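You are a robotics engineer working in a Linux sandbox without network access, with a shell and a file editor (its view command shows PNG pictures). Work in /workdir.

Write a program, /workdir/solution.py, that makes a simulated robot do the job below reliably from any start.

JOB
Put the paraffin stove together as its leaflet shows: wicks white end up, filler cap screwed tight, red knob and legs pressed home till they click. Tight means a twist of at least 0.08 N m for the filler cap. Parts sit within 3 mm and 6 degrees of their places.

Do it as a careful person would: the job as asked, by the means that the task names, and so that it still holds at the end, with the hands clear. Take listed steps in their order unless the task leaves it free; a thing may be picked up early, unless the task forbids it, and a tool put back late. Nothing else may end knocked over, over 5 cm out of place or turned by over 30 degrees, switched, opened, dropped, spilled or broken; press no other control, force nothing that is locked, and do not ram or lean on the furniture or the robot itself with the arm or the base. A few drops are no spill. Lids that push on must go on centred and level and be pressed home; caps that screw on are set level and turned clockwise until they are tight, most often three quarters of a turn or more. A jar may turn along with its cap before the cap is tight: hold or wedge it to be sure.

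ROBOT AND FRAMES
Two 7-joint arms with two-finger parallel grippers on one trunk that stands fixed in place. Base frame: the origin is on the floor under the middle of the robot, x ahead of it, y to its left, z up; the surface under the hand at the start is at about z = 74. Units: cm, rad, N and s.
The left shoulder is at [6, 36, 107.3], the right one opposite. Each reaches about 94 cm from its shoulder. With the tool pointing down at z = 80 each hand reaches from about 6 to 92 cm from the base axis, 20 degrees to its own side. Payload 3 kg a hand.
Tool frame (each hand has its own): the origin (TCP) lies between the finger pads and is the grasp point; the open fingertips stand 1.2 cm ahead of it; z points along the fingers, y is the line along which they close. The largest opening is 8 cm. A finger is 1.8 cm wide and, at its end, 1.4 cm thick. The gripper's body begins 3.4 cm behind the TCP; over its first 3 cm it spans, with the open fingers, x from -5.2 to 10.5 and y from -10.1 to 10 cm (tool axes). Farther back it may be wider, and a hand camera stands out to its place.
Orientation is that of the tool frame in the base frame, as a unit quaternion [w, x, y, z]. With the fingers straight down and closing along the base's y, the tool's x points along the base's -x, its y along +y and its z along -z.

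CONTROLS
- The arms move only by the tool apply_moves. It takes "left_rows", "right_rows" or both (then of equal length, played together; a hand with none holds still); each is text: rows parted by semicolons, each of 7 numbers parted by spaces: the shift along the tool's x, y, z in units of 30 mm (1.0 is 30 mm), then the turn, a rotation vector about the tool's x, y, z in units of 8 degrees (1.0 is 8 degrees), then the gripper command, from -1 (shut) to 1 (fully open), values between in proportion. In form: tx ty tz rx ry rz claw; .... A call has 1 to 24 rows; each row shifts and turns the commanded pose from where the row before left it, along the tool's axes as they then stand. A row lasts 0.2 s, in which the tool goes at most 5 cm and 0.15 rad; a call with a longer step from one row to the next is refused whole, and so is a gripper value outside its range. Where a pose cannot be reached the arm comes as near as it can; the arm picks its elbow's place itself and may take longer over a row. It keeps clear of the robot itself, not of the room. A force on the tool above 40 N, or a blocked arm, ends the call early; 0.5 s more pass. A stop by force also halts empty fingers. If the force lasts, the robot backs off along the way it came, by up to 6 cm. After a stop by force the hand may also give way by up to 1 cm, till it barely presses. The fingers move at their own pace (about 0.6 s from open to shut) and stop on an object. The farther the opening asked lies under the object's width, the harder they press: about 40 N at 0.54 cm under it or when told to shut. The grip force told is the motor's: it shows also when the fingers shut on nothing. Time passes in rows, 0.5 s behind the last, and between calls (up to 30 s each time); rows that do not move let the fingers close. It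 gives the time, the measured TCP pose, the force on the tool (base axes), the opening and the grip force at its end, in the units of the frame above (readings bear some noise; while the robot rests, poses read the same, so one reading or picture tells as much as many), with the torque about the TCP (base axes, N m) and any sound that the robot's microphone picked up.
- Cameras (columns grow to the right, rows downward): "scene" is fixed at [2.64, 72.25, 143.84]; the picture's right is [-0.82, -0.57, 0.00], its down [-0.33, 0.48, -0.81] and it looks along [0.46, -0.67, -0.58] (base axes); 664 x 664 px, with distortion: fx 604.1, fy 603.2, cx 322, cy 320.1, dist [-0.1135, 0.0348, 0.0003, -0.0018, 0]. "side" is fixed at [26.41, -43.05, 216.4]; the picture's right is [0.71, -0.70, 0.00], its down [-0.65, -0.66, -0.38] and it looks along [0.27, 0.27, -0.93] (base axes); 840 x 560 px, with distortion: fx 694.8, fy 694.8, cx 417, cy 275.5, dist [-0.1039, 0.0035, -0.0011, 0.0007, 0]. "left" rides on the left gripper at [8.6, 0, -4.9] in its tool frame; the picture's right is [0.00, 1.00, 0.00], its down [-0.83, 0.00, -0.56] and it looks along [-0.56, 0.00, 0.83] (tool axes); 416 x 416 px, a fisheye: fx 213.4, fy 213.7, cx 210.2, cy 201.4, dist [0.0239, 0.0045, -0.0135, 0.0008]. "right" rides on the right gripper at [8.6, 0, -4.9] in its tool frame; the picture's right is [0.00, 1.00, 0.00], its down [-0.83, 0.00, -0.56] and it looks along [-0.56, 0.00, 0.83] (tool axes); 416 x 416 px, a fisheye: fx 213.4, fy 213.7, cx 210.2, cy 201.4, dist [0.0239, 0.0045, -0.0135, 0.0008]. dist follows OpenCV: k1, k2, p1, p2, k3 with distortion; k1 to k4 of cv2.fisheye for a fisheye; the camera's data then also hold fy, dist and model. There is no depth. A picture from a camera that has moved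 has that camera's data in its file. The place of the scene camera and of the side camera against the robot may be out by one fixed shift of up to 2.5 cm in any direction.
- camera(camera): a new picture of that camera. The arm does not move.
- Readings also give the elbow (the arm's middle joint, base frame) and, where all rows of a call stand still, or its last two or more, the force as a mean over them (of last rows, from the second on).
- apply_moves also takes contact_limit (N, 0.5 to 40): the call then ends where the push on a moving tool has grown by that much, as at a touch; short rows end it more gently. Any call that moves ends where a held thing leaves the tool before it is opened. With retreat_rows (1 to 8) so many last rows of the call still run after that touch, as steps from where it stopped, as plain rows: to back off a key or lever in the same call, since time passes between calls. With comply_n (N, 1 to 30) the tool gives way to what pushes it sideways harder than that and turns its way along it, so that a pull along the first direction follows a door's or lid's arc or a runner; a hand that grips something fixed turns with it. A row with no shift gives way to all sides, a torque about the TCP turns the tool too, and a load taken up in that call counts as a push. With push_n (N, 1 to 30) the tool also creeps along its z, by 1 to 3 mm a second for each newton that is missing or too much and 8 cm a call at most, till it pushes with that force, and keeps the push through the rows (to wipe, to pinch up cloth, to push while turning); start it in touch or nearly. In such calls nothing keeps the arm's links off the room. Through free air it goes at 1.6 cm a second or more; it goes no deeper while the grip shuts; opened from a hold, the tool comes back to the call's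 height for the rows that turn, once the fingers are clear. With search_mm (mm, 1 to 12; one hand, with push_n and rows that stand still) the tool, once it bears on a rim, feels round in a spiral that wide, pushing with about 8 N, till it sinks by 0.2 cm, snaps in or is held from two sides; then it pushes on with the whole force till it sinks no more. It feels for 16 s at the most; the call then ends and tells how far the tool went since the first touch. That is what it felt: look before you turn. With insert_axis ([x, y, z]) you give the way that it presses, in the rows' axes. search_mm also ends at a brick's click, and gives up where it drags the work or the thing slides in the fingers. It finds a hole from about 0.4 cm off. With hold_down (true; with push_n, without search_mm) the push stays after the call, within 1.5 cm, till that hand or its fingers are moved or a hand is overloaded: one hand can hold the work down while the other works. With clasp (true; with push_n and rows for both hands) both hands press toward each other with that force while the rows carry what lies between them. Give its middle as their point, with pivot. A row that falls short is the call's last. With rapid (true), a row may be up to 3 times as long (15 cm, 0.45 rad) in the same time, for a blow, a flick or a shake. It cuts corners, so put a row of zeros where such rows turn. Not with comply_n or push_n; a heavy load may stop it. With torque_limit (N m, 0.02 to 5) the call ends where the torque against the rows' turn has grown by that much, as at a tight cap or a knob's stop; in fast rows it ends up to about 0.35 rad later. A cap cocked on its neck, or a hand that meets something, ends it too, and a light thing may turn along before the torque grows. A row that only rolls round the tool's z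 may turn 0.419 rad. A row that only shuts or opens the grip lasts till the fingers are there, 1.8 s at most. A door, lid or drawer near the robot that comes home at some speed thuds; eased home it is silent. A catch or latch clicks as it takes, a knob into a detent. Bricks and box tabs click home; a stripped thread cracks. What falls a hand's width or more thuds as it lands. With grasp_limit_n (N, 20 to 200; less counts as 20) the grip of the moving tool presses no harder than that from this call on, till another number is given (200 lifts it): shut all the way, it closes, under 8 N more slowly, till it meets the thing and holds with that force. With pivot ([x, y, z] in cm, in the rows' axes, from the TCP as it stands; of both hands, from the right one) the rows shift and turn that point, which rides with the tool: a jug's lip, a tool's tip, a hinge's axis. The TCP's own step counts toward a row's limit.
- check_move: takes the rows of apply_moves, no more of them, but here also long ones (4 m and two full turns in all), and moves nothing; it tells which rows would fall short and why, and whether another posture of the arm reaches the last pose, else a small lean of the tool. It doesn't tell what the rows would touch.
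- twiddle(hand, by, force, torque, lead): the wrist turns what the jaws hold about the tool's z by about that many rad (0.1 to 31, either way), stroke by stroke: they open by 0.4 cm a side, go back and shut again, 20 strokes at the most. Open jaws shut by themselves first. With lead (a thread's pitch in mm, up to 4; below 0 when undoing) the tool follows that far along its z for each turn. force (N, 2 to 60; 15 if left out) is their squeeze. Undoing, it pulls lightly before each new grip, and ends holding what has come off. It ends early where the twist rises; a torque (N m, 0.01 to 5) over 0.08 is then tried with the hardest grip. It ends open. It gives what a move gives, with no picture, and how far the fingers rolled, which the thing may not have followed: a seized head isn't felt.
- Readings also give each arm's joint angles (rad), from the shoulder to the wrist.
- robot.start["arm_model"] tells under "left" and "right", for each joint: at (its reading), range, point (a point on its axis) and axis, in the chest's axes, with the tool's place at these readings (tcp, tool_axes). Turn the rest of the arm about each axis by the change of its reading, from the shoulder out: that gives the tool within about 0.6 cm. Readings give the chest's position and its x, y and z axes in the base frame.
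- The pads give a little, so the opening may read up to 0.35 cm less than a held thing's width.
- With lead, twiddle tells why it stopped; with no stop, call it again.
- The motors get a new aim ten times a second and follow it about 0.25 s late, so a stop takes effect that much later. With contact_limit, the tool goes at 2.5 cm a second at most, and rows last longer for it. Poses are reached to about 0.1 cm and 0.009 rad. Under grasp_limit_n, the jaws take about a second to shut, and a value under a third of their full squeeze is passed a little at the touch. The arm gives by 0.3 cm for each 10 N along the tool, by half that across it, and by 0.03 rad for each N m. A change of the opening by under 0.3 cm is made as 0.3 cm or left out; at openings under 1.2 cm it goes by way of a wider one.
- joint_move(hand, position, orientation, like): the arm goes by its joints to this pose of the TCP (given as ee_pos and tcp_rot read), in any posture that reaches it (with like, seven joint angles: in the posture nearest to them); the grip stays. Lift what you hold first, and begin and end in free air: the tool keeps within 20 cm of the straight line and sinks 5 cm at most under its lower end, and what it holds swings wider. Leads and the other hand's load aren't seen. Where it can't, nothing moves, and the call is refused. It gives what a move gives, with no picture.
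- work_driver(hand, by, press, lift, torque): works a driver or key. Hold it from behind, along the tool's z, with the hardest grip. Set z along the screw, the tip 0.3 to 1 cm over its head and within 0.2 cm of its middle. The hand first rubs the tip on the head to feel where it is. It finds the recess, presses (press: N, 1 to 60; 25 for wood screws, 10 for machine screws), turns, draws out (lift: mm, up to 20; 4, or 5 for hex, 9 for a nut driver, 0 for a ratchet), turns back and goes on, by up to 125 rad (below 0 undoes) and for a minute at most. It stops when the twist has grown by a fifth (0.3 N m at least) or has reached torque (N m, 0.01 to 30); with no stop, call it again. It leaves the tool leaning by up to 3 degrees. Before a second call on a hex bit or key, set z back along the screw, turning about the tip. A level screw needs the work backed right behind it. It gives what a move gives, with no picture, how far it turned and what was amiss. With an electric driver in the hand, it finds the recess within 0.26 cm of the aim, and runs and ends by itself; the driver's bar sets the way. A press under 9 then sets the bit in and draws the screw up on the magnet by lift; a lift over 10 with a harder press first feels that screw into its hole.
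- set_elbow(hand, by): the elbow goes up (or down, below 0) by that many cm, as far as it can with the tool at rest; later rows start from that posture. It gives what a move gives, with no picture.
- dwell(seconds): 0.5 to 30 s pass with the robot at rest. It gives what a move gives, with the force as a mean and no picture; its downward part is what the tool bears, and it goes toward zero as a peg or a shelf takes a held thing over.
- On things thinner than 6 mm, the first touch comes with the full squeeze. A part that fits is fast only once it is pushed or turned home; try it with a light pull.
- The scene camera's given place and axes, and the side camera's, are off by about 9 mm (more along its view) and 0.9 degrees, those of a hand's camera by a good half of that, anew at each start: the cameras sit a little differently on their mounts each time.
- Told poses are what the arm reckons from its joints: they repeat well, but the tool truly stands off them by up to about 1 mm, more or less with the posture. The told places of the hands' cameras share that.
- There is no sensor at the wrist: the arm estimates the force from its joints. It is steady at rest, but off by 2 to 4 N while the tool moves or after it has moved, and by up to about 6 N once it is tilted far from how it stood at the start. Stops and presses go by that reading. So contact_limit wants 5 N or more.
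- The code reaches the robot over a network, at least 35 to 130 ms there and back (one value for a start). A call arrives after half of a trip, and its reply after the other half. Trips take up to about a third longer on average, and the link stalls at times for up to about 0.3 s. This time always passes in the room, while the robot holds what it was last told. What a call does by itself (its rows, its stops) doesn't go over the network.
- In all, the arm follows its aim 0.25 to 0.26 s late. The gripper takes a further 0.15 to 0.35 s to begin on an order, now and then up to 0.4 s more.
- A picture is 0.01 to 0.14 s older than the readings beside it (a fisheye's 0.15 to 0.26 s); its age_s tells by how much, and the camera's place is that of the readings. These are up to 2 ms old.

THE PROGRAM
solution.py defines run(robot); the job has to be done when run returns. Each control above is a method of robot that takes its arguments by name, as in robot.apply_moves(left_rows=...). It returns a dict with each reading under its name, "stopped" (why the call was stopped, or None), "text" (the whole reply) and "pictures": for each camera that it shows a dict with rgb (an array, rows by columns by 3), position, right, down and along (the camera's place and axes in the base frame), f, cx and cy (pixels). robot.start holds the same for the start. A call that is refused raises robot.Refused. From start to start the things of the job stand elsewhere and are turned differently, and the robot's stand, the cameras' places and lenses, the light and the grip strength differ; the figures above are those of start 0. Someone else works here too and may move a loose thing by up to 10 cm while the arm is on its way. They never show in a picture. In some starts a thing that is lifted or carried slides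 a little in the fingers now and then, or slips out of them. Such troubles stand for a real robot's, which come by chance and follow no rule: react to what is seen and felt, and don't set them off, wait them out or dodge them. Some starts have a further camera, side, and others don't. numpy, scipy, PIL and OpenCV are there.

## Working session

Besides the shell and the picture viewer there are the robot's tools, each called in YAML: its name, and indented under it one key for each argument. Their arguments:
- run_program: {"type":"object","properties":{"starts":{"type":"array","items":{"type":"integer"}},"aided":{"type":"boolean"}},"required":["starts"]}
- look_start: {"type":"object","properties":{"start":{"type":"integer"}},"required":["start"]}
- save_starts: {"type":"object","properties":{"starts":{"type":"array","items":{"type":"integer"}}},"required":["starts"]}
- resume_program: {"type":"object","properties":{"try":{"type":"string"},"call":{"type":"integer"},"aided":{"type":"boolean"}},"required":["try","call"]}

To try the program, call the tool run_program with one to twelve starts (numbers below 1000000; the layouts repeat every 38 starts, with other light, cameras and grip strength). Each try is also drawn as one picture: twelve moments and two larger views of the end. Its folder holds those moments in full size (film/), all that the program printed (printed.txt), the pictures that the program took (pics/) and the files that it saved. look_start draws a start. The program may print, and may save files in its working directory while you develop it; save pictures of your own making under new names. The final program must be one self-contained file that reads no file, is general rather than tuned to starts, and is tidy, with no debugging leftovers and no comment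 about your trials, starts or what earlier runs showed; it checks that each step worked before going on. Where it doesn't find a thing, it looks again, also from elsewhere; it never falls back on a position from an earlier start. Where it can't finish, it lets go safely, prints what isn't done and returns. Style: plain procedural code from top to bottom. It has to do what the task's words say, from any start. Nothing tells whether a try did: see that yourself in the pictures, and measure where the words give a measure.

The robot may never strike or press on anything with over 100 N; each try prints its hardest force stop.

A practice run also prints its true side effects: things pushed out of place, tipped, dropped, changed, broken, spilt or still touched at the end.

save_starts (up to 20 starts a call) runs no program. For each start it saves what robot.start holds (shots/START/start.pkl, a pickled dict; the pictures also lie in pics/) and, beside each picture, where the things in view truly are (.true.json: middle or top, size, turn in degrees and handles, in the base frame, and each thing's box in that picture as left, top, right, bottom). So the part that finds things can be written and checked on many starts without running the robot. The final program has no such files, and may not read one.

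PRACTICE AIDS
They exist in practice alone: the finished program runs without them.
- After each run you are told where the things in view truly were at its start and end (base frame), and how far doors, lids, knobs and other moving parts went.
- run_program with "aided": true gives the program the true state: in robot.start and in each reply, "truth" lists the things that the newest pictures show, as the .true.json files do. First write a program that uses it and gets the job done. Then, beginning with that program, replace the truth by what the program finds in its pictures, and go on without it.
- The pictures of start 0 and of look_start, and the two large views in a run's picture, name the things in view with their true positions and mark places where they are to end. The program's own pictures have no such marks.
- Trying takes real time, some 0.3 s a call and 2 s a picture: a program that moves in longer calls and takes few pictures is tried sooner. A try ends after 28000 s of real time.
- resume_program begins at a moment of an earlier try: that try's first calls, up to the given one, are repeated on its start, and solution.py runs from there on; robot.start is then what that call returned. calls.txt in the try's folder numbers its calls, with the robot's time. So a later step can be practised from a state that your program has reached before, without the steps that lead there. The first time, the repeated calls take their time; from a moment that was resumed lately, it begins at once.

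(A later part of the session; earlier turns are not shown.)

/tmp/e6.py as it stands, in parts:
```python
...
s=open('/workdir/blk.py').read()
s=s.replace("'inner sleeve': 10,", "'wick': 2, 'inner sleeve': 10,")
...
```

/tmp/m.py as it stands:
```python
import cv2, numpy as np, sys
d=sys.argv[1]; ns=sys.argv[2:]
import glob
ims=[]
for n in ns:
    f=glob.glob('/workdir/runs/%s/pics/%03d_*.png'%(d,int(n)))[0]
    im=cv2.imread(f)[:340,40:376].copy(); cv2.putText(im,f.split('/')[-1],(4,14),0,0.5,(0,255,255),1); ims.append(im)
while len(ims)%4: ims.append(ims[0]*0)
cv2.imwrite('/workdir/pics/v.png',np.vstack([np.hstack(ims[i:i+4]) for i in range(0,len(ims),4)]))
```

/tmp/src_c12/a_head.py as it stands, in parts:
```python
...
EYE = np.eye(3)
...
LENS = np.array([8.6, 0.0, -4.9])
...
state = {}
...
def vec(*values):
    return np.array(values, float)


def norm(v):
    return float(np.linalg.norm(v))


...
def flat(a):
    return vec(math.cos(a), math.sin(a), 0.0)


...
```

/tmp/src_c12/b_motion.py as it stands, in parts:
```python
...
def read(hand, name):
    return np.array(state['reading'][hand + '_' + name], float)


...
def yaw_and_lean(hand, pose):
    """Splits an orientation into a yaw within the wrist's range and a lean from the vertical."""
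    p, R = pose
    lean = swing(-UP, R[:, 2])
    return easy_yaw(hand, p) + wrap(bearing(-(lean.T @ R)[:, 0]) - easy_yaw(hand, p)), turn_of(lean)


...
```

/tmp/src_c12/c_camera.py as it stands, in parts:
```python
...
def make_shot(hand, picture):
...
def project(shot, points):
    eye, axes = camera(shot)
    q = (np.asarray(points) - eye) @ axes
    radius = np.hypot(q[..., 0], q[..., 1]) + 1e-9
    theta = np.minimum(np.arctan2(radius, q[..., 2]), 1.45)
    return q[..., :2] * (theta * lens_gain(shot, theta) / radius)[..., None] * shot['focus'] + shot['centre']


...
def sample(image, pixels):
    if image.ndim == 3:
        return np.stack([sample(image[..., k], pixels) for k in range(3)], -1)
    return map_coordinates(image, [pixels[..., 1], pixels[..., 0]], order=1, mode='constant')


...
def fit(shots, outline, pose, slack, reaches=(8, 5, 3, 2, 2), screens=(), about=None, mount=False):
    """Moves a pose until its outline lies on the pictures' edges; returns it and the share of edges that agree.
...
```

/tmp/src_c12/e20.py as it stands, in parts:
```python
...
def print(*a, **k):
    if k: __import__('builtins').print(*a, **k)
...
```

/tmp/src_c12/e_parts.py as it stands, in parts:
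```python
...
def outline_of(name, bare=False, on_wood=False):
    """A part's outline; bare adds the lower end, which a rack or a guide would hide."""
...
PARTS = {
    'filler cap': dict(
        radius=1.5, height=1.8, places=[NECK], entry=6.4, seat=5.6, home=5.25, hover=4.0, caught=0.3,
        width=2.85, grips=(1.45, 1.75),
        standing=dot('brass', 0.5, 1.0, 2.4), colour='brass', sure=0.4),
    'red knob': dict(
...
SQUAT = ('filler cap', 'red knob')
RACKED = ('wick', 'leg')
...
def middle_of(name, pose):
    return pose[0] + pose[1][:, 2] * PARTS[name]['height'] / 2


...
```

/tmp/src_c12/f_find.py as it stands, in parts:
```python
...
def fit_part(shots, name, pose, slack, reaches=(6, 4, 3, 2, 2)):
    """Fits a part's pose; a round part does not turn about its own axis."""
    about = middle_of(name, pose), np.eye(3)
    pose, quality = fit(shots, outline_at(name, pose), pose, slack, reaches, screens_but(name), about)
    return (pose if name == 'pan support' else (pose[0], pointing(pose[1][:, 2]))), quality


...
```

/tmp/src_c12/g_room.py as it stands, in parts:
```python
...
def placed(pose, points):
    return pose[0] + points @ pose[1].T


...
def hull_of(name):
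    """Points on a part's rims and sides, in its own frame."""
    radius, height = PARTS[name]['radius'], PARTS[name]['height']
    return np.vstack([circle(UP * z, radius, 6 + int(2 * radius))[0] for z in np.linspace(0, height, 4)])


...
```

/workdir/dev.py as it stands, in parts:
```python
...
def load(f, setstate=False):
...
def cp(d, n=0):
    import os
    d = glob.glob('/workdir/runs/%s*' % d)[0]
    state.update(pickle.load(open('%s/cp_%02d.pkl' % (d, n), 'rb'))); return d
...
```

```bash
cd /workdir; sed -n 163,173p runs/064_start2090/log.txt | cut -c1-200; python3 /tmp/m.py 063_start2090 455 458 462 464 468 473 502 551; grep -n "did not get to its place" -B16 src/b_motion.py | head -60; sed -n '/^def go(/,/^$/p' src/*.py
```

```text
 888 p85 unwind [-0.68 -0.72  0.01  2.35  0.01  1.52 -0.67] [ 31.95  56.03 121.99] None None
 891 p85 unwind [ 0.04 -0.35  0.01  2.11  0.01  1.38  0.89] [ 50.96 -33.77 120.02] None None
 909 p88 stock inner sleeve [83.11, -32.11, 76.82] t1.57 q0.42 s0.65; [72.6, -21.65, 75.2] t0.00 q0.14 s0.35;
 912 p89 end -1 0.0 0.024 0.17
 912 p89 end -1 8.6 0.377 0.0
 922 p90 end 1 0.0 0.227 0.0
 922 p90 end 1 8.6 0.195 0.35
 922 p90 PLAN ('rest', array([47.74, -6.57, 78.02])) right cost 4.09 src [ 74.99 -31.29  76.82] tilt 1.57 grip [-0.8  0.   4.3] lean 1.57 yaws -0.10 1.05 stretch 66.8 46.9
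 932 p91 pick inner sleeve [ 75.12 -31.2   76.82] shift [ 0.13  0.09 -0.  ] 0.5
 940 p91 grip 5.59
 957 p91 down [ 0.02  0.06 -0.01]
110-
111-def misses(hand, pose):
112-    p, R = tool(hand)
113-    return max(norm(p - pose[0]), 10 * norm(turn_of(R.T @ pose[1])))
114-
115-
116-def move(hand, *poses, step=4.0, **options):
117-    """Goes through the poses in straight lines."""
118-    for way in (poses, poses[-1:]):
119-        stopped = play(hand, rows_through(hand, way, step) + still(2), **options)['stopped']
120-        if stopped:
121-            raise Trouble(stopped)
122-        if misses(hand, poses[-1]) < 0.6:
123-            return
124-        if misses(hand, poses[-1]) > 2.0:
125-            break
126:    raise Trouble('the %s hand did not get to its place' % hand)
def go(hand, pose):
    """Goes to a pose; long ways are made by the joints, since straight ones wind the arm up."""
    if is_aloft(pose) or is_aloft(tool(hand)) or wound_up(hand):
        if not is_aloft(tool(hand)):
            glide(hand, aloft(hand, tool(hand)))
        try_to(unwind, hand, aloft(hand, pose))
    if misses(hand, pose) > 0.15:
        glide(hand, pose)
```

View /workdir/pics/v.png

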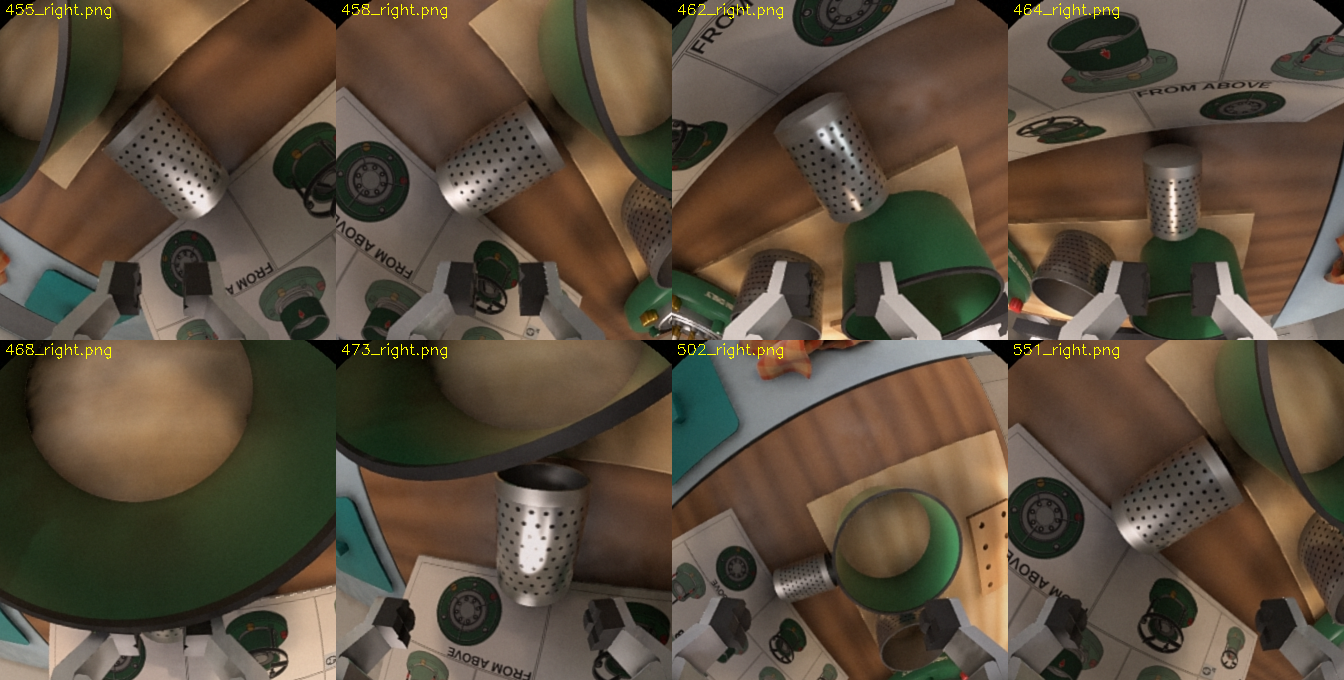

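```bash
cd /workdir; python3 - <<'E'
import cv2,numpy as np,glob,json,os
ims=[]
for f in ['05_454s','06_628s','07_910s','08_1064s']:
    im=cv2.imread('/workdir/runs/063_start2090/film/%s.png'%f)[110:340,220:500]; im=cv2.resize(im,(336,276)); cv2.putText(im,f,(4,14),0,0.5,(0,255,255),1); ims.append(im)
fs=sorted(glob.glob('/workdir/runs/063_start2090/pics/*.png'),key=lambda f:int(os.path.basename(f).split('_')[0]))
r=[f for f in fs[:90] if 'right' in f][-9:-1]
for f in r:
    im=cv2.resize(cv2.imread(f)[:342],(336,276)); cv2.putText(im,os.path.basename(f),(4,14),0,0.5,(0,255,255),1); ims.append(im)
cv2.imwrite('/workdir/pics/v.png',np.vstack([np.hstack(ims[i:i+4]) for i in range(0,len(ims),4)]))
E
cat src/g_room.py
```

```text
# ---------------------------------------------------------------- room to move
# A solid is a row of numbers: its foot, its axes, its length, its inner and outer radius and its two half widths.

def solid(pose, length, outer=FAR, inner=-FAR, half=(FAR, FAR)):
    return np.r_[pose[0], pose[1].ravel(), length, inner, outer, half]


def solids_of(name, pose):
    part = PARTS[name]
    if name != 'pan support':
        return [solid(pose, part['height'], part['radius'], part['radius'] - part.get('wall', FAR))]
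    pieces = [solid(pose, 1.75, part['radius'], part['radius'] - part['wall'])]
    for k in range(3):
        fin = (k + 0.5) * THIRD
        pieces.append(solid(compose(pose, (9.2 * flat(k * THIRD), EYE)), 1.2, 1.1))
        pieces.append(solid(compose(pose, (6.7 * flat(fin), spun(fin))), part['height'], half=(3.7, 0.2)))
    return pieces


def room(*without):
    """Everything that is known to stand on the table, apart from the loose parts at the given poses."""
    solids = [solid((UP * (TABLE - 30), EYE), 30.0)]
    if 'board' in state:
        solids.append(solid(raised(state['board'], -5.0), 5.0, half=BOARD_HALF))
        solids.append(solid(compose(state['leaflet'], (0 * UP, turn([0, 0.56, 0]))), 31.0, half=(1.0, 22.0)))
    if 'tank' in state:
        solids += [solid(state['tank'], height, radius) for radius, height in ((12.0, 5.2), (7.8, 7.0), (2.35, 7.7))]
        for places, radius in ((TUBES, 0.8), (SOCKETS, 1.0), ([NECK], 1.1), ([SPINDLE], 0.5)):
            solids += [solid((at_height(on_tank(place), BOARD), EYE), place[2], radius) for place in places]
    for name, point in state['racks']:
        solids.append(solid((point, state['board'][1]), PARTS[name]['rack'][2], half=PARTS[name]['rack'][:2]))
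    for item in state['done']:
        solids += solids_of(item[0], home_of(item))
    for name, poses in state['loose'].items():
        solids += [piece for pose in poses if all(pose is not other for other in without) for piece in solids_of(name, pose)]
    return np.array(solids)


def distances(points, solids):
    """How far each point is from the nearest solid."""
    return each_distance(points, solids).min(0)


def each_distance(points, solids):
    u, v, h = np.moveaxis((points - solids[:, None, :3]) @ solids[:, 3:12].reshape(-1, 3, 3), -1, 0)
    length, inner, outer, a, b = solids[:, 12:].T[..., None]
    r = np.hypot(u, v)
    return np.maximum.reduce([inner - r, r - outer, np.abs(u) - a, np.abs(v) - b, -h, h - length])


def block(*bounds):
    """Points on a box's faces, so close together that no leg fits between them."""
    points = corners(*[np.linspace(low, high, math.ceil((high - low) / 1.3) + 1) for low, high in bounds])
    return points[np.isclose(points[:, :, None], bounds).any((1, 2))]


FINGER = np.array([[x, share * np.interp(z, [-2.3, -0.5], [2.7, 1.4]), z] for x in (-0.9, 0.0, 0.9)
                   for share in (0.0, 0.5, 1.0) for z in (1.2, 0.6, 0.0, -0.5, -1.1, -1.7, -2.3, -2.9)])
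BODY = np.vstack([block((-2, 2), (-10.3, 10.3), (-11.1, -3.4)), block((-3.2, 3.2), (-5, 5), (-11.1, -6)),
                  block((-5.25, -3), (-1.6, 1.6), (-8.1, -4.2)), block((7.2, 11), (-1.9, 1.9), (-8.2, -4.6)),
                  block((3.2, 7.1), (-1.3, 1.3), (-9.2, -6.6))])
BALLS = np.array([[0, 0, -12, 4.9], [0, 0, -16, 4.9], [0, 0, -21, 5.5], [0, 6.5, -13, 3.0], [0, -6.5, -13, 3.0]])


def fingers(gap):
    return np.vstack([(FINGER + [0, gap / 2, 0]) * [1, side, 1] for side in (-1, 1)])


def placed(pose, points):
    return pose[0] + points @ pose[1].T


def body_room(hand, pose, solids):
    """The least distance of the hand's body and the wrist from the solids."""
    balls = np.vstack([placed(pose, BALLS[:, :3]), wrist(hand, pose)])
    least = (distances(balls, solids) - [*BALLS[:, 3], 7.0]).min()
    near = each_distance(placed(pose, BODY[::16]), solids).min(1) < 7.5
    return min(least, distances(placed(pose, BODY), solids[near]).min() if near.any() else 3.0)


def hull_of(name):
    """Points on a part's rims and sides, in its own frame."""
    radius, height = PARTS[name]['radius'], PARTS[name]['height']
    return np.vstack([circle(UP * z, radius, 6 + int(2 * radius))[0] for z in np.linspace(0, height, 4)])


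def carried(hand):
    """The fingers and what they hold, as points in the tool's frame."""
    points = fingers(max(state['jaws'][hand], float(read(hand, 'opening'))))
    return np.vstack([points, placed(state['held'][1], hull_of(state['held'][0]))]) if state['held'] else points


def route(hand, start, end, points, solids):
    """The corners of a way up, across and down that keeps clear of the solids."""
    def is_clear(pose):
        below = placed(pose, np.vstack([points, BODY]))[:, 2].min() < CRUISE
        return not below and distances(placed(pose, points), solids).min() > 2.7 and body_room(hand, pose, solids) > 2.0

    for z in np.arange(CRUISE + 1.5, 125.0, 1.5):
        first, last = (raised(pose, max(0.0, z - pose[0][2])) for pose in (start, end))
        if all(is_clear(pose) for pose in [first] + between(hand, first, last, 2.5, 0.25)):
            break
    return [first, first, last, last, end]


def glide(hand, pose):
    """Goes over everything that is known; on the way down it stops at anything that is not."""
    way = route(hand, tool(hand), pose, carried(hand), room())
    move(hand, *way[:-1], step=3.0 if state['held'] else 4.5)
    if way[-2][0][2] > pose[0][2] + 0.01:
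        lower(hand, pose, 1.5, 16)


def is_aloft(pose):
    return pose[0][2] > ALOFT - 1.0


def aloft(hand, pose):
    """A pose high in free air, on the way from the shoulder to the given one."""
    p = at_height(shoulder(hand) + 45.0 * flat(bearing(pose[0] - shoulder(hand))), ALOFT)
    return pose if is_aloft(pose) else (p, upright(yaw_and_lean(hand, pose)[0]))


def wound_up(hand):
    return abs(read(hand, 'joint angles')[2]) > 1.1


def unwind(hand, pose):
    """Goes by the joints to a pose aloft and ends with the elbow upright."""
    way, yaw = bearing(pose[0] - shoulder(hand)), yaw_and_lean(hand, pose)[0]
    call('joint_move', hand=hand, position=list(pose[0]), orientation=list(np.roll(Rotation.from_matrix(pose[1]).as_quat(), 1)),
         like=[-SIDE[hand] * way, -0.2, 0.0, 2.1, 0.0, 1.4, SIDE[hand] * (yaw - way)])
    note('unwind', read(hand, 'joint angles'), tool(hand)[0], state['held'] and state['held'][0], state['reading']['stopped'])
    if state['reading']['stopped']:
        raise Trouble(state['reading']['stopped'])


def go(hand, pose):
    """Goes to a pose; long ways are made by the joints, since straight ones wind the arm up."""
    if is_aloft(pose) or is_aloft(tool(hand)) or wound_up(hand):
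        if not is_aloft(tool(hand)):
            glide(hand, aloft(hand, tool(hand)))
        try_to(unwind, hand, aloft(hand, pose))
    if misses(hand, pose) > 0.15:
        glide(hand, pose)


def park(hand):
    """Brings the hand well away from the work, or high up if the other one needs the room before its shoulder."""
    x, y, z = (33.0, 30.0, 150.0) if hand in state['held high'] else (32.0, 56.0, ALOFT + 2.0)
    rest = vec(x, y * SIDE[hand], z), DOWN
    if misses(hand, rest) > 3.0:
        go(hand, rest)


def use(hand):
    """Takes the other hand out of the way and makes this one ready."""
    park(OTHER[hand])
    state['hand'] = hand
    if wound_up(hand):
        go(hand, aloft(hand, tool(hand)))


def nearer_hand(point):
    return min(SIDE, key=lambda hand: norm(point - shoulder(hand)))


def view(hand, pose):
    """Takes a picture from the pose, or from the nearest one that is free and in reach."""
    solids = room()
    for _ in range(60):
        inward = unit(at_height(shoulder(hand) - pose[0], 0.0))
        if not 23.0 < stretch(hand, pose) < 69.0:
            pose = pose[0] + inward * np.sign(stretch(hand, pose) - 46.0), pose[1]
        elif min(distances(placed(pose, carried(hand)), solids).min(), body_room(hand, pose, solids)) < 2.5:
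            pose = raised(pose, 1.0)
    use(hand)
    go(hand, pose)
    return look(hand)
```

View /workdir/pics/v.png

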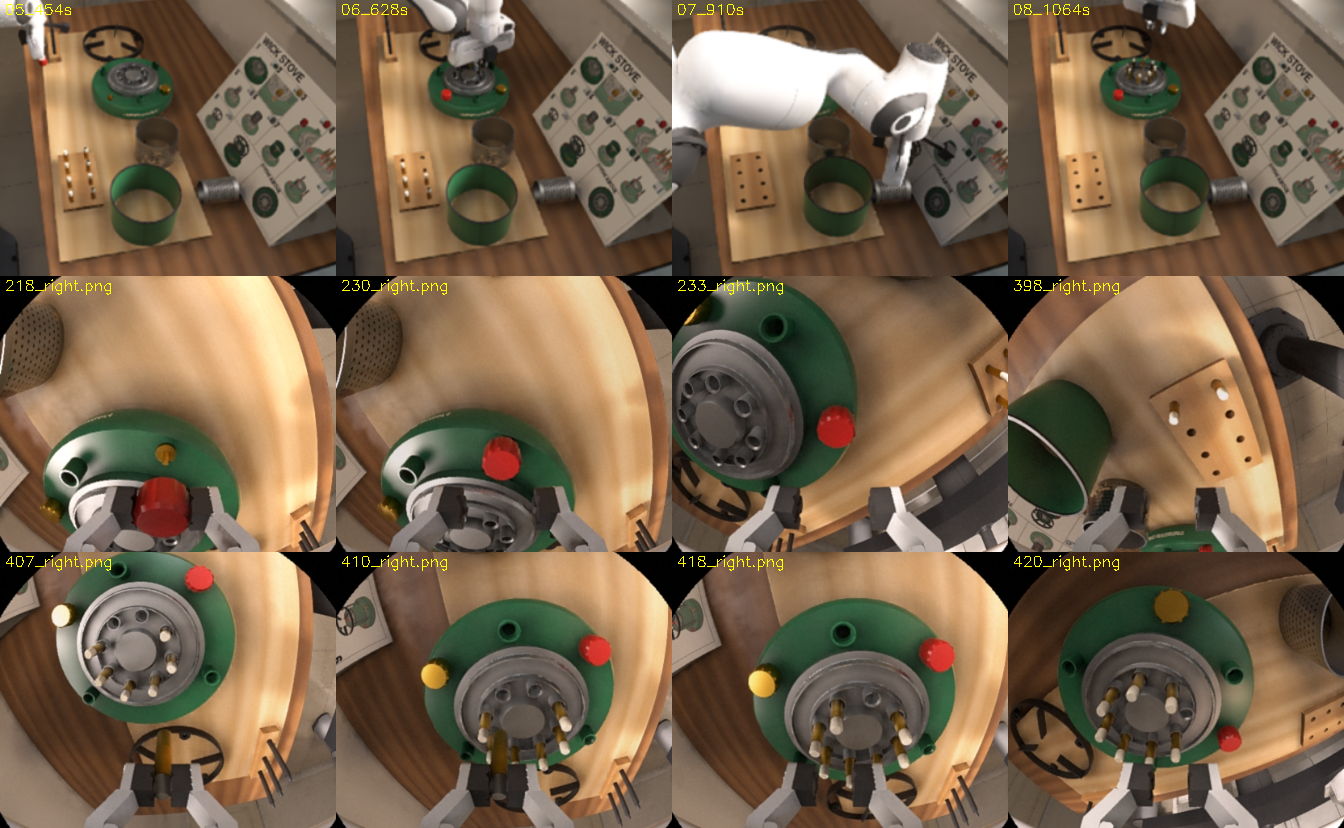

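```bash
cd /workdir; cat > /tmp/sh.py <<'E'
exec(open('/workdir/dev.py').read())
import os
cp('064_start2090',2)
def png_shot(f,gap=3.0):
    hand='left' if 'left' in os.path.basename(f) else 'right'
    j=json.load(open(f[:-4]+'.json')); j['rgb']=cv2.imread(f)[:,:,::-1].copy()
    A=np.array([j['right'],j['down'],j['along']]).T
    C=np.array([[0,1,0],[-0.8271,0,-0.562],[-0.562,0,0.8271]]).T
    R=Rotation.from_matrix(A@C.T); q=R.as_quat(); p=np.array(j['position'])-R.as_matrix()@LENS
    state['reading']={hand+'_tcp_rot':[q[3],*q[:3]],hand+'_ee_pos':p,hand+'_opening':gap}
    s=make_shot(hand,j); s['raw']=j['rgb']; s['name']=os.path.basename(f)[:-4]; return s
if __name__=='__main__':
  fs=sorted(glob.glob('/workdir/runs/063_start2090/pics/*.png'),key=lambda f:int(os.path.basename(f).split('_')[0]))
  for f in fs:
    n=int(os.path.basename(f).split('_')[0])
    if not 233<n<470: continue
    s=png_shot(f)
    q=[fit([s],outline_of('heat shield'),(vec(x,y,75.2),EYE),[.2,.2,.02,1e-3,1e-3,1e-3],(4,2,2))[1] for x,y in ((60.5,-33.1),(65.6,-32.0))]
    if max(q)>0.2: print(s['name'],s['tool'][0].round(1),'yaw %.1f'%yaw_and_lean(s['hand'],s['tool'])[0],np.round(q,2))
E
python3 /tmp/sh.py; grep "PLAN ('wick" runs/064_start2090/log.txt | cut -c1-170
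```

```text
243_left [ 51.2 -14.7  83. ] yaw -1.7 [0.61 0.03]
250_left [72.1  1.  95.7] yaw -1.1 [0.65 0.09]
253_left [70.5 10.8 91.7] yaw -1.1 [0.61 0.15]
260_left [70.7 10.8 89.7] yaw -1.1 [0.62 0.13]
262_left [69.9 10.2 92.1] yaw -2.4 [0.52 0.21]
267_left [ 46.2 -14.5  83. ] yaw -1.7 [0.67 0.03]
275_left [74.1  2.5 95.6] yaw -0.7 [0.61 0.1 ]
278_left [67.6 11.  91.7] yaw -0.7 [0.73 0.14]
285_left [67.7 11.  89.7] yaw -0.7 [0.69 0.12]
287_left [67.3 10.  92.1] yaw -2.0 [0.21 0.02]
293_left [ 51.  -18.7  83. ] yaw -1.6 [0.62 0.03]
300_left [71.   0.7 95.7] yaw -1.3 [0.67 0.09]
303_left [72.7  8.6 91.7] yaw -1.3 [0.58 0.  ]
311_left [72.7  8.5 89.7] yaw -1.3 [0.47 0.02]
318_left [ 46.  -18.5  83.1] yaw -1.8 [0.66 0.  ]
325_left [68.7  0.2 95.6] yaw -1.6 [0.28 0.15]
338_left [66.5  8.6 92.2] yaw -0.3 [0.35 0.15]
343_left [ 50.8 -22.7  83. ] yaw -1.3 [0.03 0.23]
351_left [71.   0.6 95.9] yaw -1.3 [0.06 0.55]
354_left [72.6  5.6 91.7] yaw -1.3 [0.03 0.46]
361_left [72.5  5.6 89.7] yaw -1.3 [0.04 0.28]
368_left [ 45.8 -22.5  83.1] yaw -1.6 [0.08 0.6 ]
376_left [71.   0.7 95.7] yaw -1.3 [0.05 0.54]
379_left [65.3  6.  91.8] yaw -1.3 [0.   0.38]
388_left [64.5  5.5 92.2] yaw -2.6 [0.08 0.57]
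398_right [ 50.7 -26.7  89. ] yaw 1.0 [0.08 0.82]
429_left [ 45.6 -26.5  83.1] yaw -1.1 [0.03 0.37]
437_left [74.   2.7 95.6] yaw -0.7 [0.09 0.55]
440_left [67.4  3.7 91.7] yaw -0.7 [0.15 0.68]
447_left [67.4  3.7 89.7] yaw -0.7 [0.13 0.55]
455_right [ 79.6 -32.5  87.3] yaw -0.8 [0.01 0.51]
458_right [ 79.6 -31.   87.3] yaw 0.9 [0.   0.56]
462_right [ 78.  -31.2  87.2] yaw 2.6 [0.32 0.67]
464_right [ 83.1 -32.3  90.7] yaw 3.0 [0.12 0.71]
468_right [ 74.5 -31.3  83.7] yaw -0.1 [0.08 0.71]
 509 p45 PLAN ('wick', 1) left cost 0.74 src [ 51.15 -14.68  75.2 ] tilt 0.00 grip [0.  0.  3.2] lean 0.00 yaws -1.64 -1.09 stretch 59.6 60.5
 550 p50 PLAN ('wick', 2) left cost 0.73 src [ 46.15 -14.48  75.2 ] tilt 0.00 grip [0.  0.  3.2] lean 0.00 yaws -1.72 -0.74 stretch 56.3 57.7
 593 p55 PLAN ('wick', 0) left cost 0.77 src [ 50.98 -18.68  75.19] tilt 0.00 grip [0.  0.  3.2] lean 0.00 yaws -1.66 -1.27 stretch 62.5 63.2
 636 p60 PLAN ('wick', 3) left cost 0.75 src [ 45.98 -18.44  75.2 ] tilt 0.00 grip [0.  0.  3.2] lean 0.00 yaws -1.72 -1.62 stretch 59.3 56.5
 679 p65 PLAN ('wick', 7) left cost 0.80 src [ 50.8  -22.66  75.2 ] tilt 0.00 grip [0.  0.  3.2] lean 0.00 yaws -1.39 -1.27 stretch 65.5 64.3
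 722 p70 PLAN ('wick', 4) left cost 0.77 src [ 45.81 -22.44  75.2 ] tilt 0.00 grip [0.  0.  3.2] lean 0.00 yaws -1.61 -1.27 stretch 62.5 57.7
 778 p75 PLAN ('wick', 6) right cost 2.42 src [ 50.58 -26.67  75.2 ] tilt 0.00 grip [0.  0.  4.1] lean 0.00 yaws 2.56 1.35 stretch 37.5 66.7
 839 p80 PLAN ('wick', 5) left cost 0.86 src [ 45.62 -26.43  75.2 ] tilt 0.00 grip [0.  0.  3.2] lean 0.00 yaws -1.16 -0.74 stretch 65.7 60.5
```

```bash
cd /workdir; cat syn.py; grep -n "^BOARD_HALF\|^CRUISE" src/a_head.py; sed -n 1,68p src/f_find.py; sed -n '/^def candidates/,$p' src/f_find.py | head -40
```

```text
# offline: shuffled and shifted layouts; does the planner get every part home?
exec(open('/workdir/dev.py').read())
import multiprocessing as mp, os
def note(*a): pass
fake_robot()
L = {k: pickle.load(open(f, 'rb')) for k, f in pickle.load(open('/tmp/layouts.pkl', 'rb')).items()}
K = sorted(L)
def dense(name, pose):
    r, h = PARTS[name]['radius'], PARTS[name]['height']
    return placed(pose, np.vstack([circle(UP * z, s * r, 40)[0] for z in np.linspace(0.3, h, 5) for s in (0.3, 0.6, 1)]))
def make(seed):
    rng = np.random.default_rng(seed)
    base = L[rng.choice(K)]; state.update(pickle.loads(pickle.dumps(base)))
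    B = vec(rng.uniform(48, 72), rng.uniform(-11, 17), BOARD), spun(rng.uniform(-0.09, 0.09))
    mv = lambda s, p: compose(B, compose(inverse(s['board']), p))
    state['board'] = B; state['tank'] = mv(base, base['tank']); state['leaflet'] = mv(base, base['leaflet'])
    if abs(((base['tank'][0] - base['board'][0]) @ base['board'][1])[0] + 3.5) > 2:
        state['tank'] = state['tank'][0], spun(rng.integers(4) * math.pi / 2 + rng.uniform(-0.2, 0.2))
    state['racks'] = [(n, mv(base, (h, EYE))[0]) for n, h in base['racks']]
    state['loose'] = {n: [mv(base, p) for p in base['loose'][n]] if n in RACKED else [] for n in PARTS}
    for n in ['pan support', 'heat shield', 'outer sleeve', 'inner sleeve', 'filler cap', 'red knob']:
        for _ in range(200):
            s = L[rng.choice(K)]; p = mv(s, s['loose'][n][0])
            if tilt_of(p) < 0.03 or tilt_of(p) > 1.0:
                q = p[0] + vec(*rng.uniform(-1.5, 1.5, 2), 0), spun(rng.uniform(0, 6.28) * (n != 'inner sleeve')) @ p[1]
                if abs(level_under(middle_of(n, q)) - level_under(middle_of(n, p))) < 0.1 and (past_edge(middle_of(n, q))[0] < -0.3 or past_edge(middle_of(n, q))[0] > PARTS[n]['radius'] + 0.5): p = q
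            if distances(dense(n, p), room()[2:]).min() > (2.0 if n in SQUAT else 1.0): break
        state['loose'][n] = [p]
    state.update(tried=[], hand='left', done=set()); state['held high'] = set()
def case(seed):
    make(seed); out = []; t0 = time.time()
    neck = on_tank(NECK); hand = nearer_hand(neck + vec(0, 3, 0))
    if min(norm((neck - shoulder(e))[:2]) for e in SIDE) >= 79.2:
        state['tank'] = state['tank'][0] + min(4.5, norm((neck - shoulder(hand))[:2]) - 78.0) * unit(at_height(shoulder(hand) - neck, 0.0)), state['tank'][1]; out.append('draw')
    for item in sorted([(name, k) for name in PARTS for k in range(len(PARTS[name]['places']))], key=turn_in_order):
        name = item[0]
        pose = sorted(state['loose'][name], key=lambda p: round(norm(p[0] - state['tank'][0])))[0]; hist = ''
        for _ in range(6):
            plan, resting = choose(item, pose)
            if plan and resting is None: hist += '.'; break
            old = pose
            if plan: hist += 'r'; pose = resting
            else:
                try: pose = plan_slide(name, pose)[3]; hist += 's'
                except Trouble: break
            state['loose'][name] = [pose if p is old else p for p in state['loose'][name]]
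        if not hist.endswith('.'): out.append('FAIL:%s%d:%s@%s,t%.1f,d%.0f' % (name, item[1], hist, middle_of(name, pose)[:2].round(), tilt_of(pose), min(norm((middle_of(name, pose) - shoulder(e))[:2]) for e in SIDE)))
        elif len(hist) > 1: out.append(name[:4] + ':' + hist)
        elif plan[0] > 7: out.append(name[:4] + ':c%.0f' % plan[0])
        state['loose'][name] = [p for p in state['loose'][name] if p is not pose]; state['done'].add(item)
        if name == 'filler cap' and not any(ways_to_hold(h, name, home_of(item), grip_of((0, 0), z, 0, 0), open_gap(name), room(), (0, STROKE / 2, STROKE)) for h in SIDE for z in (1.8, 2.0, 2.2, 2.5)): out.append('FAIL:tighten d%.0f' % min(norm((on_tank(NECK) - shoulder(e))[:2]) for e in SIDE))
    print(seed, 'B', state['board'][0][:2].round(), 'T', state['tank'][0][:2].round(), '%.0f' % math.degrees(bearing(state['tank'][1][:, 0])), *out, '%.0fs' % (time.time() - t0), flush=True)
if __name__ == '__main__':
    with mp.Pool(2) as P: P.map(case, range(int(sys.argv[1]), int(sys.argv[2])), 1)
16:BOARD_HALF = (16.45, 42.9)
17:CRUISE, ALOFT = 88.5, 120.0
# ---------------------------------------------------------------- finding the parts
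# state['loose'] holds, for each kind of part, the poses of those that are not on the stove yet.

LEVEL = [1.0, 1.0, 0.02, 1e-3, 1e-3, 0.3]
FREE = [1.0, 1.0, 0.5, 0.3, 0.3, 0.3]


def past_edge(point):
    """How far a point lies outside the board, and the way out."""
    p, R = state['board']
    local = (point - p) @ R
    over = np.abs(local[:2]) - BOARD_HALF
    k = int(np.argmax(over))
    return over[k], R[:, k] * np.sign(local[k])


def on_table(points):
    """Which points lie over the board or the table round it, whose front edge is close to the board's."""
    x, y, _ = np.moveaxis((points - state['board'][0]) @ state['board'][1], -1, 0)
    return (x > -BOARD_HALF[0] - 9.0) & (x < BOARD_HALF[0] + 16.0) & (np.abs(y) < BOARD_HALF[1] + 14.0)


def level_under(point):
    """The height of the rack, the board or the table under a point."""
    for name, hole in state['racks']:
        if (np.abs((point - hole) @ state['board'][1])[:2] < PARTS[name]['rack'][:2]).all():
            return BOARD + PARTS[name]['rack'][2]
    return BOARD if past_edge(point)[0] < 0 else TABLE


def across_edge(name, point, z, yaw):
    """The pose of a part that stands on both the table and the board's edge, with its axis at height z over the point."""
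    radius, height = PARTS[name]['radius'] - 0.05, PARTS[name]['height']
    over, out = past_edge(point)
    tilts = np.linspace(math.asin((BOARD - TABLE) / (2 * radius)), 0.7, 200)
    feet = (BOARD - TABLE) / np.tan(tilts) - radius * np.cos(tilts)
    steady = np.minimum.accumulate(feet + height / 2 * np.sin(tilts)) > 0
    tilt = tilts[np.argmin(np.abs(feet + z * np.sin(tilts) - over) + FAR * ~steady)]
    foot = at_height(point - out * z * math.sin(tilt), TABLE + radius * math.sin(tilt))
    return foot, turn(np.cross(UP, out) * tilt) @ spun(yaw)


def standing_poses(name, point, yaw=0.0):
    """The ways a part can stand with its middle near a point: on the board, on a rack, on the table or across the edge."""
    radius = PARTS[name]['radius']
    over = past_edge(point)[0]
    poses = [(at_height(point, BOARD), spun(yaw))] if over < 1.0 else []
    if level_under(point) > BOARD:
        poses.append((at_height(point, level_under(point)), spun(yaw)))
    if over > radius - 1.0:
        poses.append((at_height(point, TABLE), spun(yaw)))
    if -0.7 < over < radius + 1.5 and name not in RACKED:
        poses.append(across_edge(name, point, PARTS[name]['height'] * (0.5 if name in SQUAT else 0.9), yaw))
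    return poses


def lying_pose(name, point, heading):
    middle = at_height(point, level_under(point) + PARTS[name]['radius'] - 0.03)
    return middle - flat(heading) * PARTS[name]['height'] / 2, pointing(flat(heading))


def fit_part(shots, name, pose, slack, reaches=(6, 4, 3, 2, 2)):
    """Fits a part's pose; a round part does not turn about its own axis."""
    about = middle_of(name, pose), np.eye(3)
    pose, quality = fit(shots, outline_at(name, pose), pose, slack, reaches, screens_but(name), about)
    return (pose if name == 'pan support' else (pose[0], pointing(pose[1][:, 2]))), quality


def candidates(shots, name, middle, reach):
    """The poses round a middle at which the pictures show this kind of part, as (pose, quality, score)."""
    part = PARTS[name]
    points = grid(at_height(middle, BOARD), np.add(reach, part['radius'] + 4.0))
    allowed = on_table(points) & (np.abs(points - middle)[..., :2] <= reach).all(-1)
    allowed &= np.linalg.norm((points - state['tank'][0])[..., :2], axis=-1) > 11.0 + part['radius']
    on_leaflet = (points - state['leaflet'][0]) @ state['leaflet'][1]
    allowed &= (on_leaflet[..., 0] < 1.5 - part['radius']) | (np.abs(on_leaflet[..., 1]) > 21.0)
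    wanted = missing(name)
    spots = hunt(shots, part['standing'], points, allowed=allowed, count=wanted + 3 + 5 * (name in RACKED))
    usual = max(spots[wanted - 1][0], 0.05)
    found = [(*best_pose(shots, name, guesses_at(name, point)), score) for score, point, _ in spots if score > 0.5 * usual]
    for pose in state['loose'][name]:
        if (np.abs(middle_of(name, pose) - middle)[:2] <= reach).all():
            slack = FREE if has_fallen(name, pose) or is_on_stove(pose) else LEVEL
            found.append((*fit_part(shots, name, pose, slack), 0.7 * usual))
    if 'lying' in part:
        for score, point, heading in hunt(shots, part['lying'], points, np.arange(18) * math.pi / 18, allowed, 3):
            found.append((*best_pose(shots, name, [lying_pose(name, point, heading + k * math.pi) for k in (0, 1)]), score))
    standing = [pose for pose, quality, _ in distinct(name, found) if quality > 0.52 and tilt_of(pose) < 0.1]
    if name in RACKED and len(standing) < wanted:
        found += [(*result, usual) for result in fallen_rods(shots, name, points, allowed, standing)]
    return distinct(name, found)
```

```bash
cd /workdir; cat > /tmp/nb.py <<'E'
exec(open('/workdir/dev.py').read())
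import re, os
BIG=[n for n in PARTS if n not in SQUAT+RACKED]
rows=[]
for f in sorted(sum((glob.glob('/workdir/runs/%s*/log.txt'%r) for r in ('047','057','059','062','064','044','033')),[])):
    d=os.path.basename(os.path.dirname(f))
    for l in open(f):
        m=re.match(r'\s*\d+ p(\d+) pick (\D+?) \[(.*?)\]',l)
        if not m: continue
        ff='/workdir/runs/%s/p%03d.pkl'%(d,int(m.group(1)))
        state.update(pickle.load(open(ff,'rb'))['state']); s=load(ff); src=np.array([float(v) for v in m.group(3).split()])
        for name in BIG:
            for pose in state['loose'][name] if name!=m.group(2) else ():
                dist=norm((middle_of(name,pose)-src)[:2])-PARTS[name]['radius']
                if dist>24: continue
                share=sample(s['clear'],project(s,placed(pose,hull_of(name)))).mean()
                q=fit_part([s],name,pose,[.4,.4,.05,.01,.01,.05],(5,3,2))[1]
                a=np.random.rand()*6.28
                q2=fit_part([s],name,(pose[0]+np.random.uniform(3,10)*flat(a),pose[1]),[.4,.4,.05,.01,.01,.05],(5,3,2))[1]
                rows.append((name,share,q,q2,dist,d,m.group(1)))
pickle.dump(rows,open('/tmp/nb.pkl','wb'))
for name in BIG:
    for lo,hi in ((0,.15),(.15,.3),(.3,.5),(.5,1.01)):
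        A=np.array([r[2:4] for r in rows if r[0]==name and lo<=r[1]<hi])
        if len(A): print(name,lo,len(A),'true q pct 2,10,50',np.percentile(A[:,0],[2,10,50]).round(2),'moved 50,90',np.percentile(A[:,1],[50,90]).round(2))
E
python3 /tmp/nb.py
```

```text
inner sleeve 0 71 true q pct 2,10,50 [0. 0. 0.] moved 50,90 [0.   0.16]
inner sleeve 0.15 31 true q pct 2,10,50 [0.23 0.31 0.42] moved 50,90 [0.05 0.18]
inner sleeve 0.3 24 true q pct 2,10,50 [0.5  0.55 0.7 ] moved 50,90 [0.1  0.26]
inner sleeve 0.5 68 true q pct 2,10,50 [0.11 0.49 0.71] moved 50,90 [0.12 0.27]
outer sleeve 0 72 true q pct 2,10,50 [0. 0. 0.] moved 50,90 [0.  0.1]
outer sleeve 0.15 44 true q pct 2,10,50 [0.09 0.24 0.52] moved 50,90 [0.11 0.2 ]
outer sleeve 0.3 24 true q pct 2,10,50 [0.34 0.48 0.71] moved 50,90 [0.17 0.24]
outer sleeve 0.5 48 true q pct 2,10,50 [0.73 0.79 0.9 ] moved 50,90 [0.2  0.29]
heat shield 0 92 true q pct 2,10,50 [0. 0. 0.] moved 50,90 [0.   0.03]
heat shield 0.15 45 true q pct 2,10,50 [0.18 0.32 0.45] moved 50,90 [0.01 0.12]
heat shield 0.3 81 true q pct 2,10,50 [0.43 0.5  0.61] moved 50,90 [0.03 0.12]
heat shield 0.5 59 true q pct 2,10,50 [0.47 0.54 0.75] moved 50,90 [0.05 0.18]
pan support 0 25 true q pct 2,10,50 [0.   0.   0.16] moved 50,90 [0.01 0.11]
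pan support 0.15 19 true q pct 2,10,50 [0.24 0.28 0.42] moved 50,90 [0.03 0.12]
pan support 0.3 18 true q pct 2,10,50 [0.45 0.46 0.63] moved 50,90 [0.1  0.16]
pan support 0.5 108 true q pct 2,10,50 [0.39 0.48 0.67] moved 50,90 [0.1  0.17]
```

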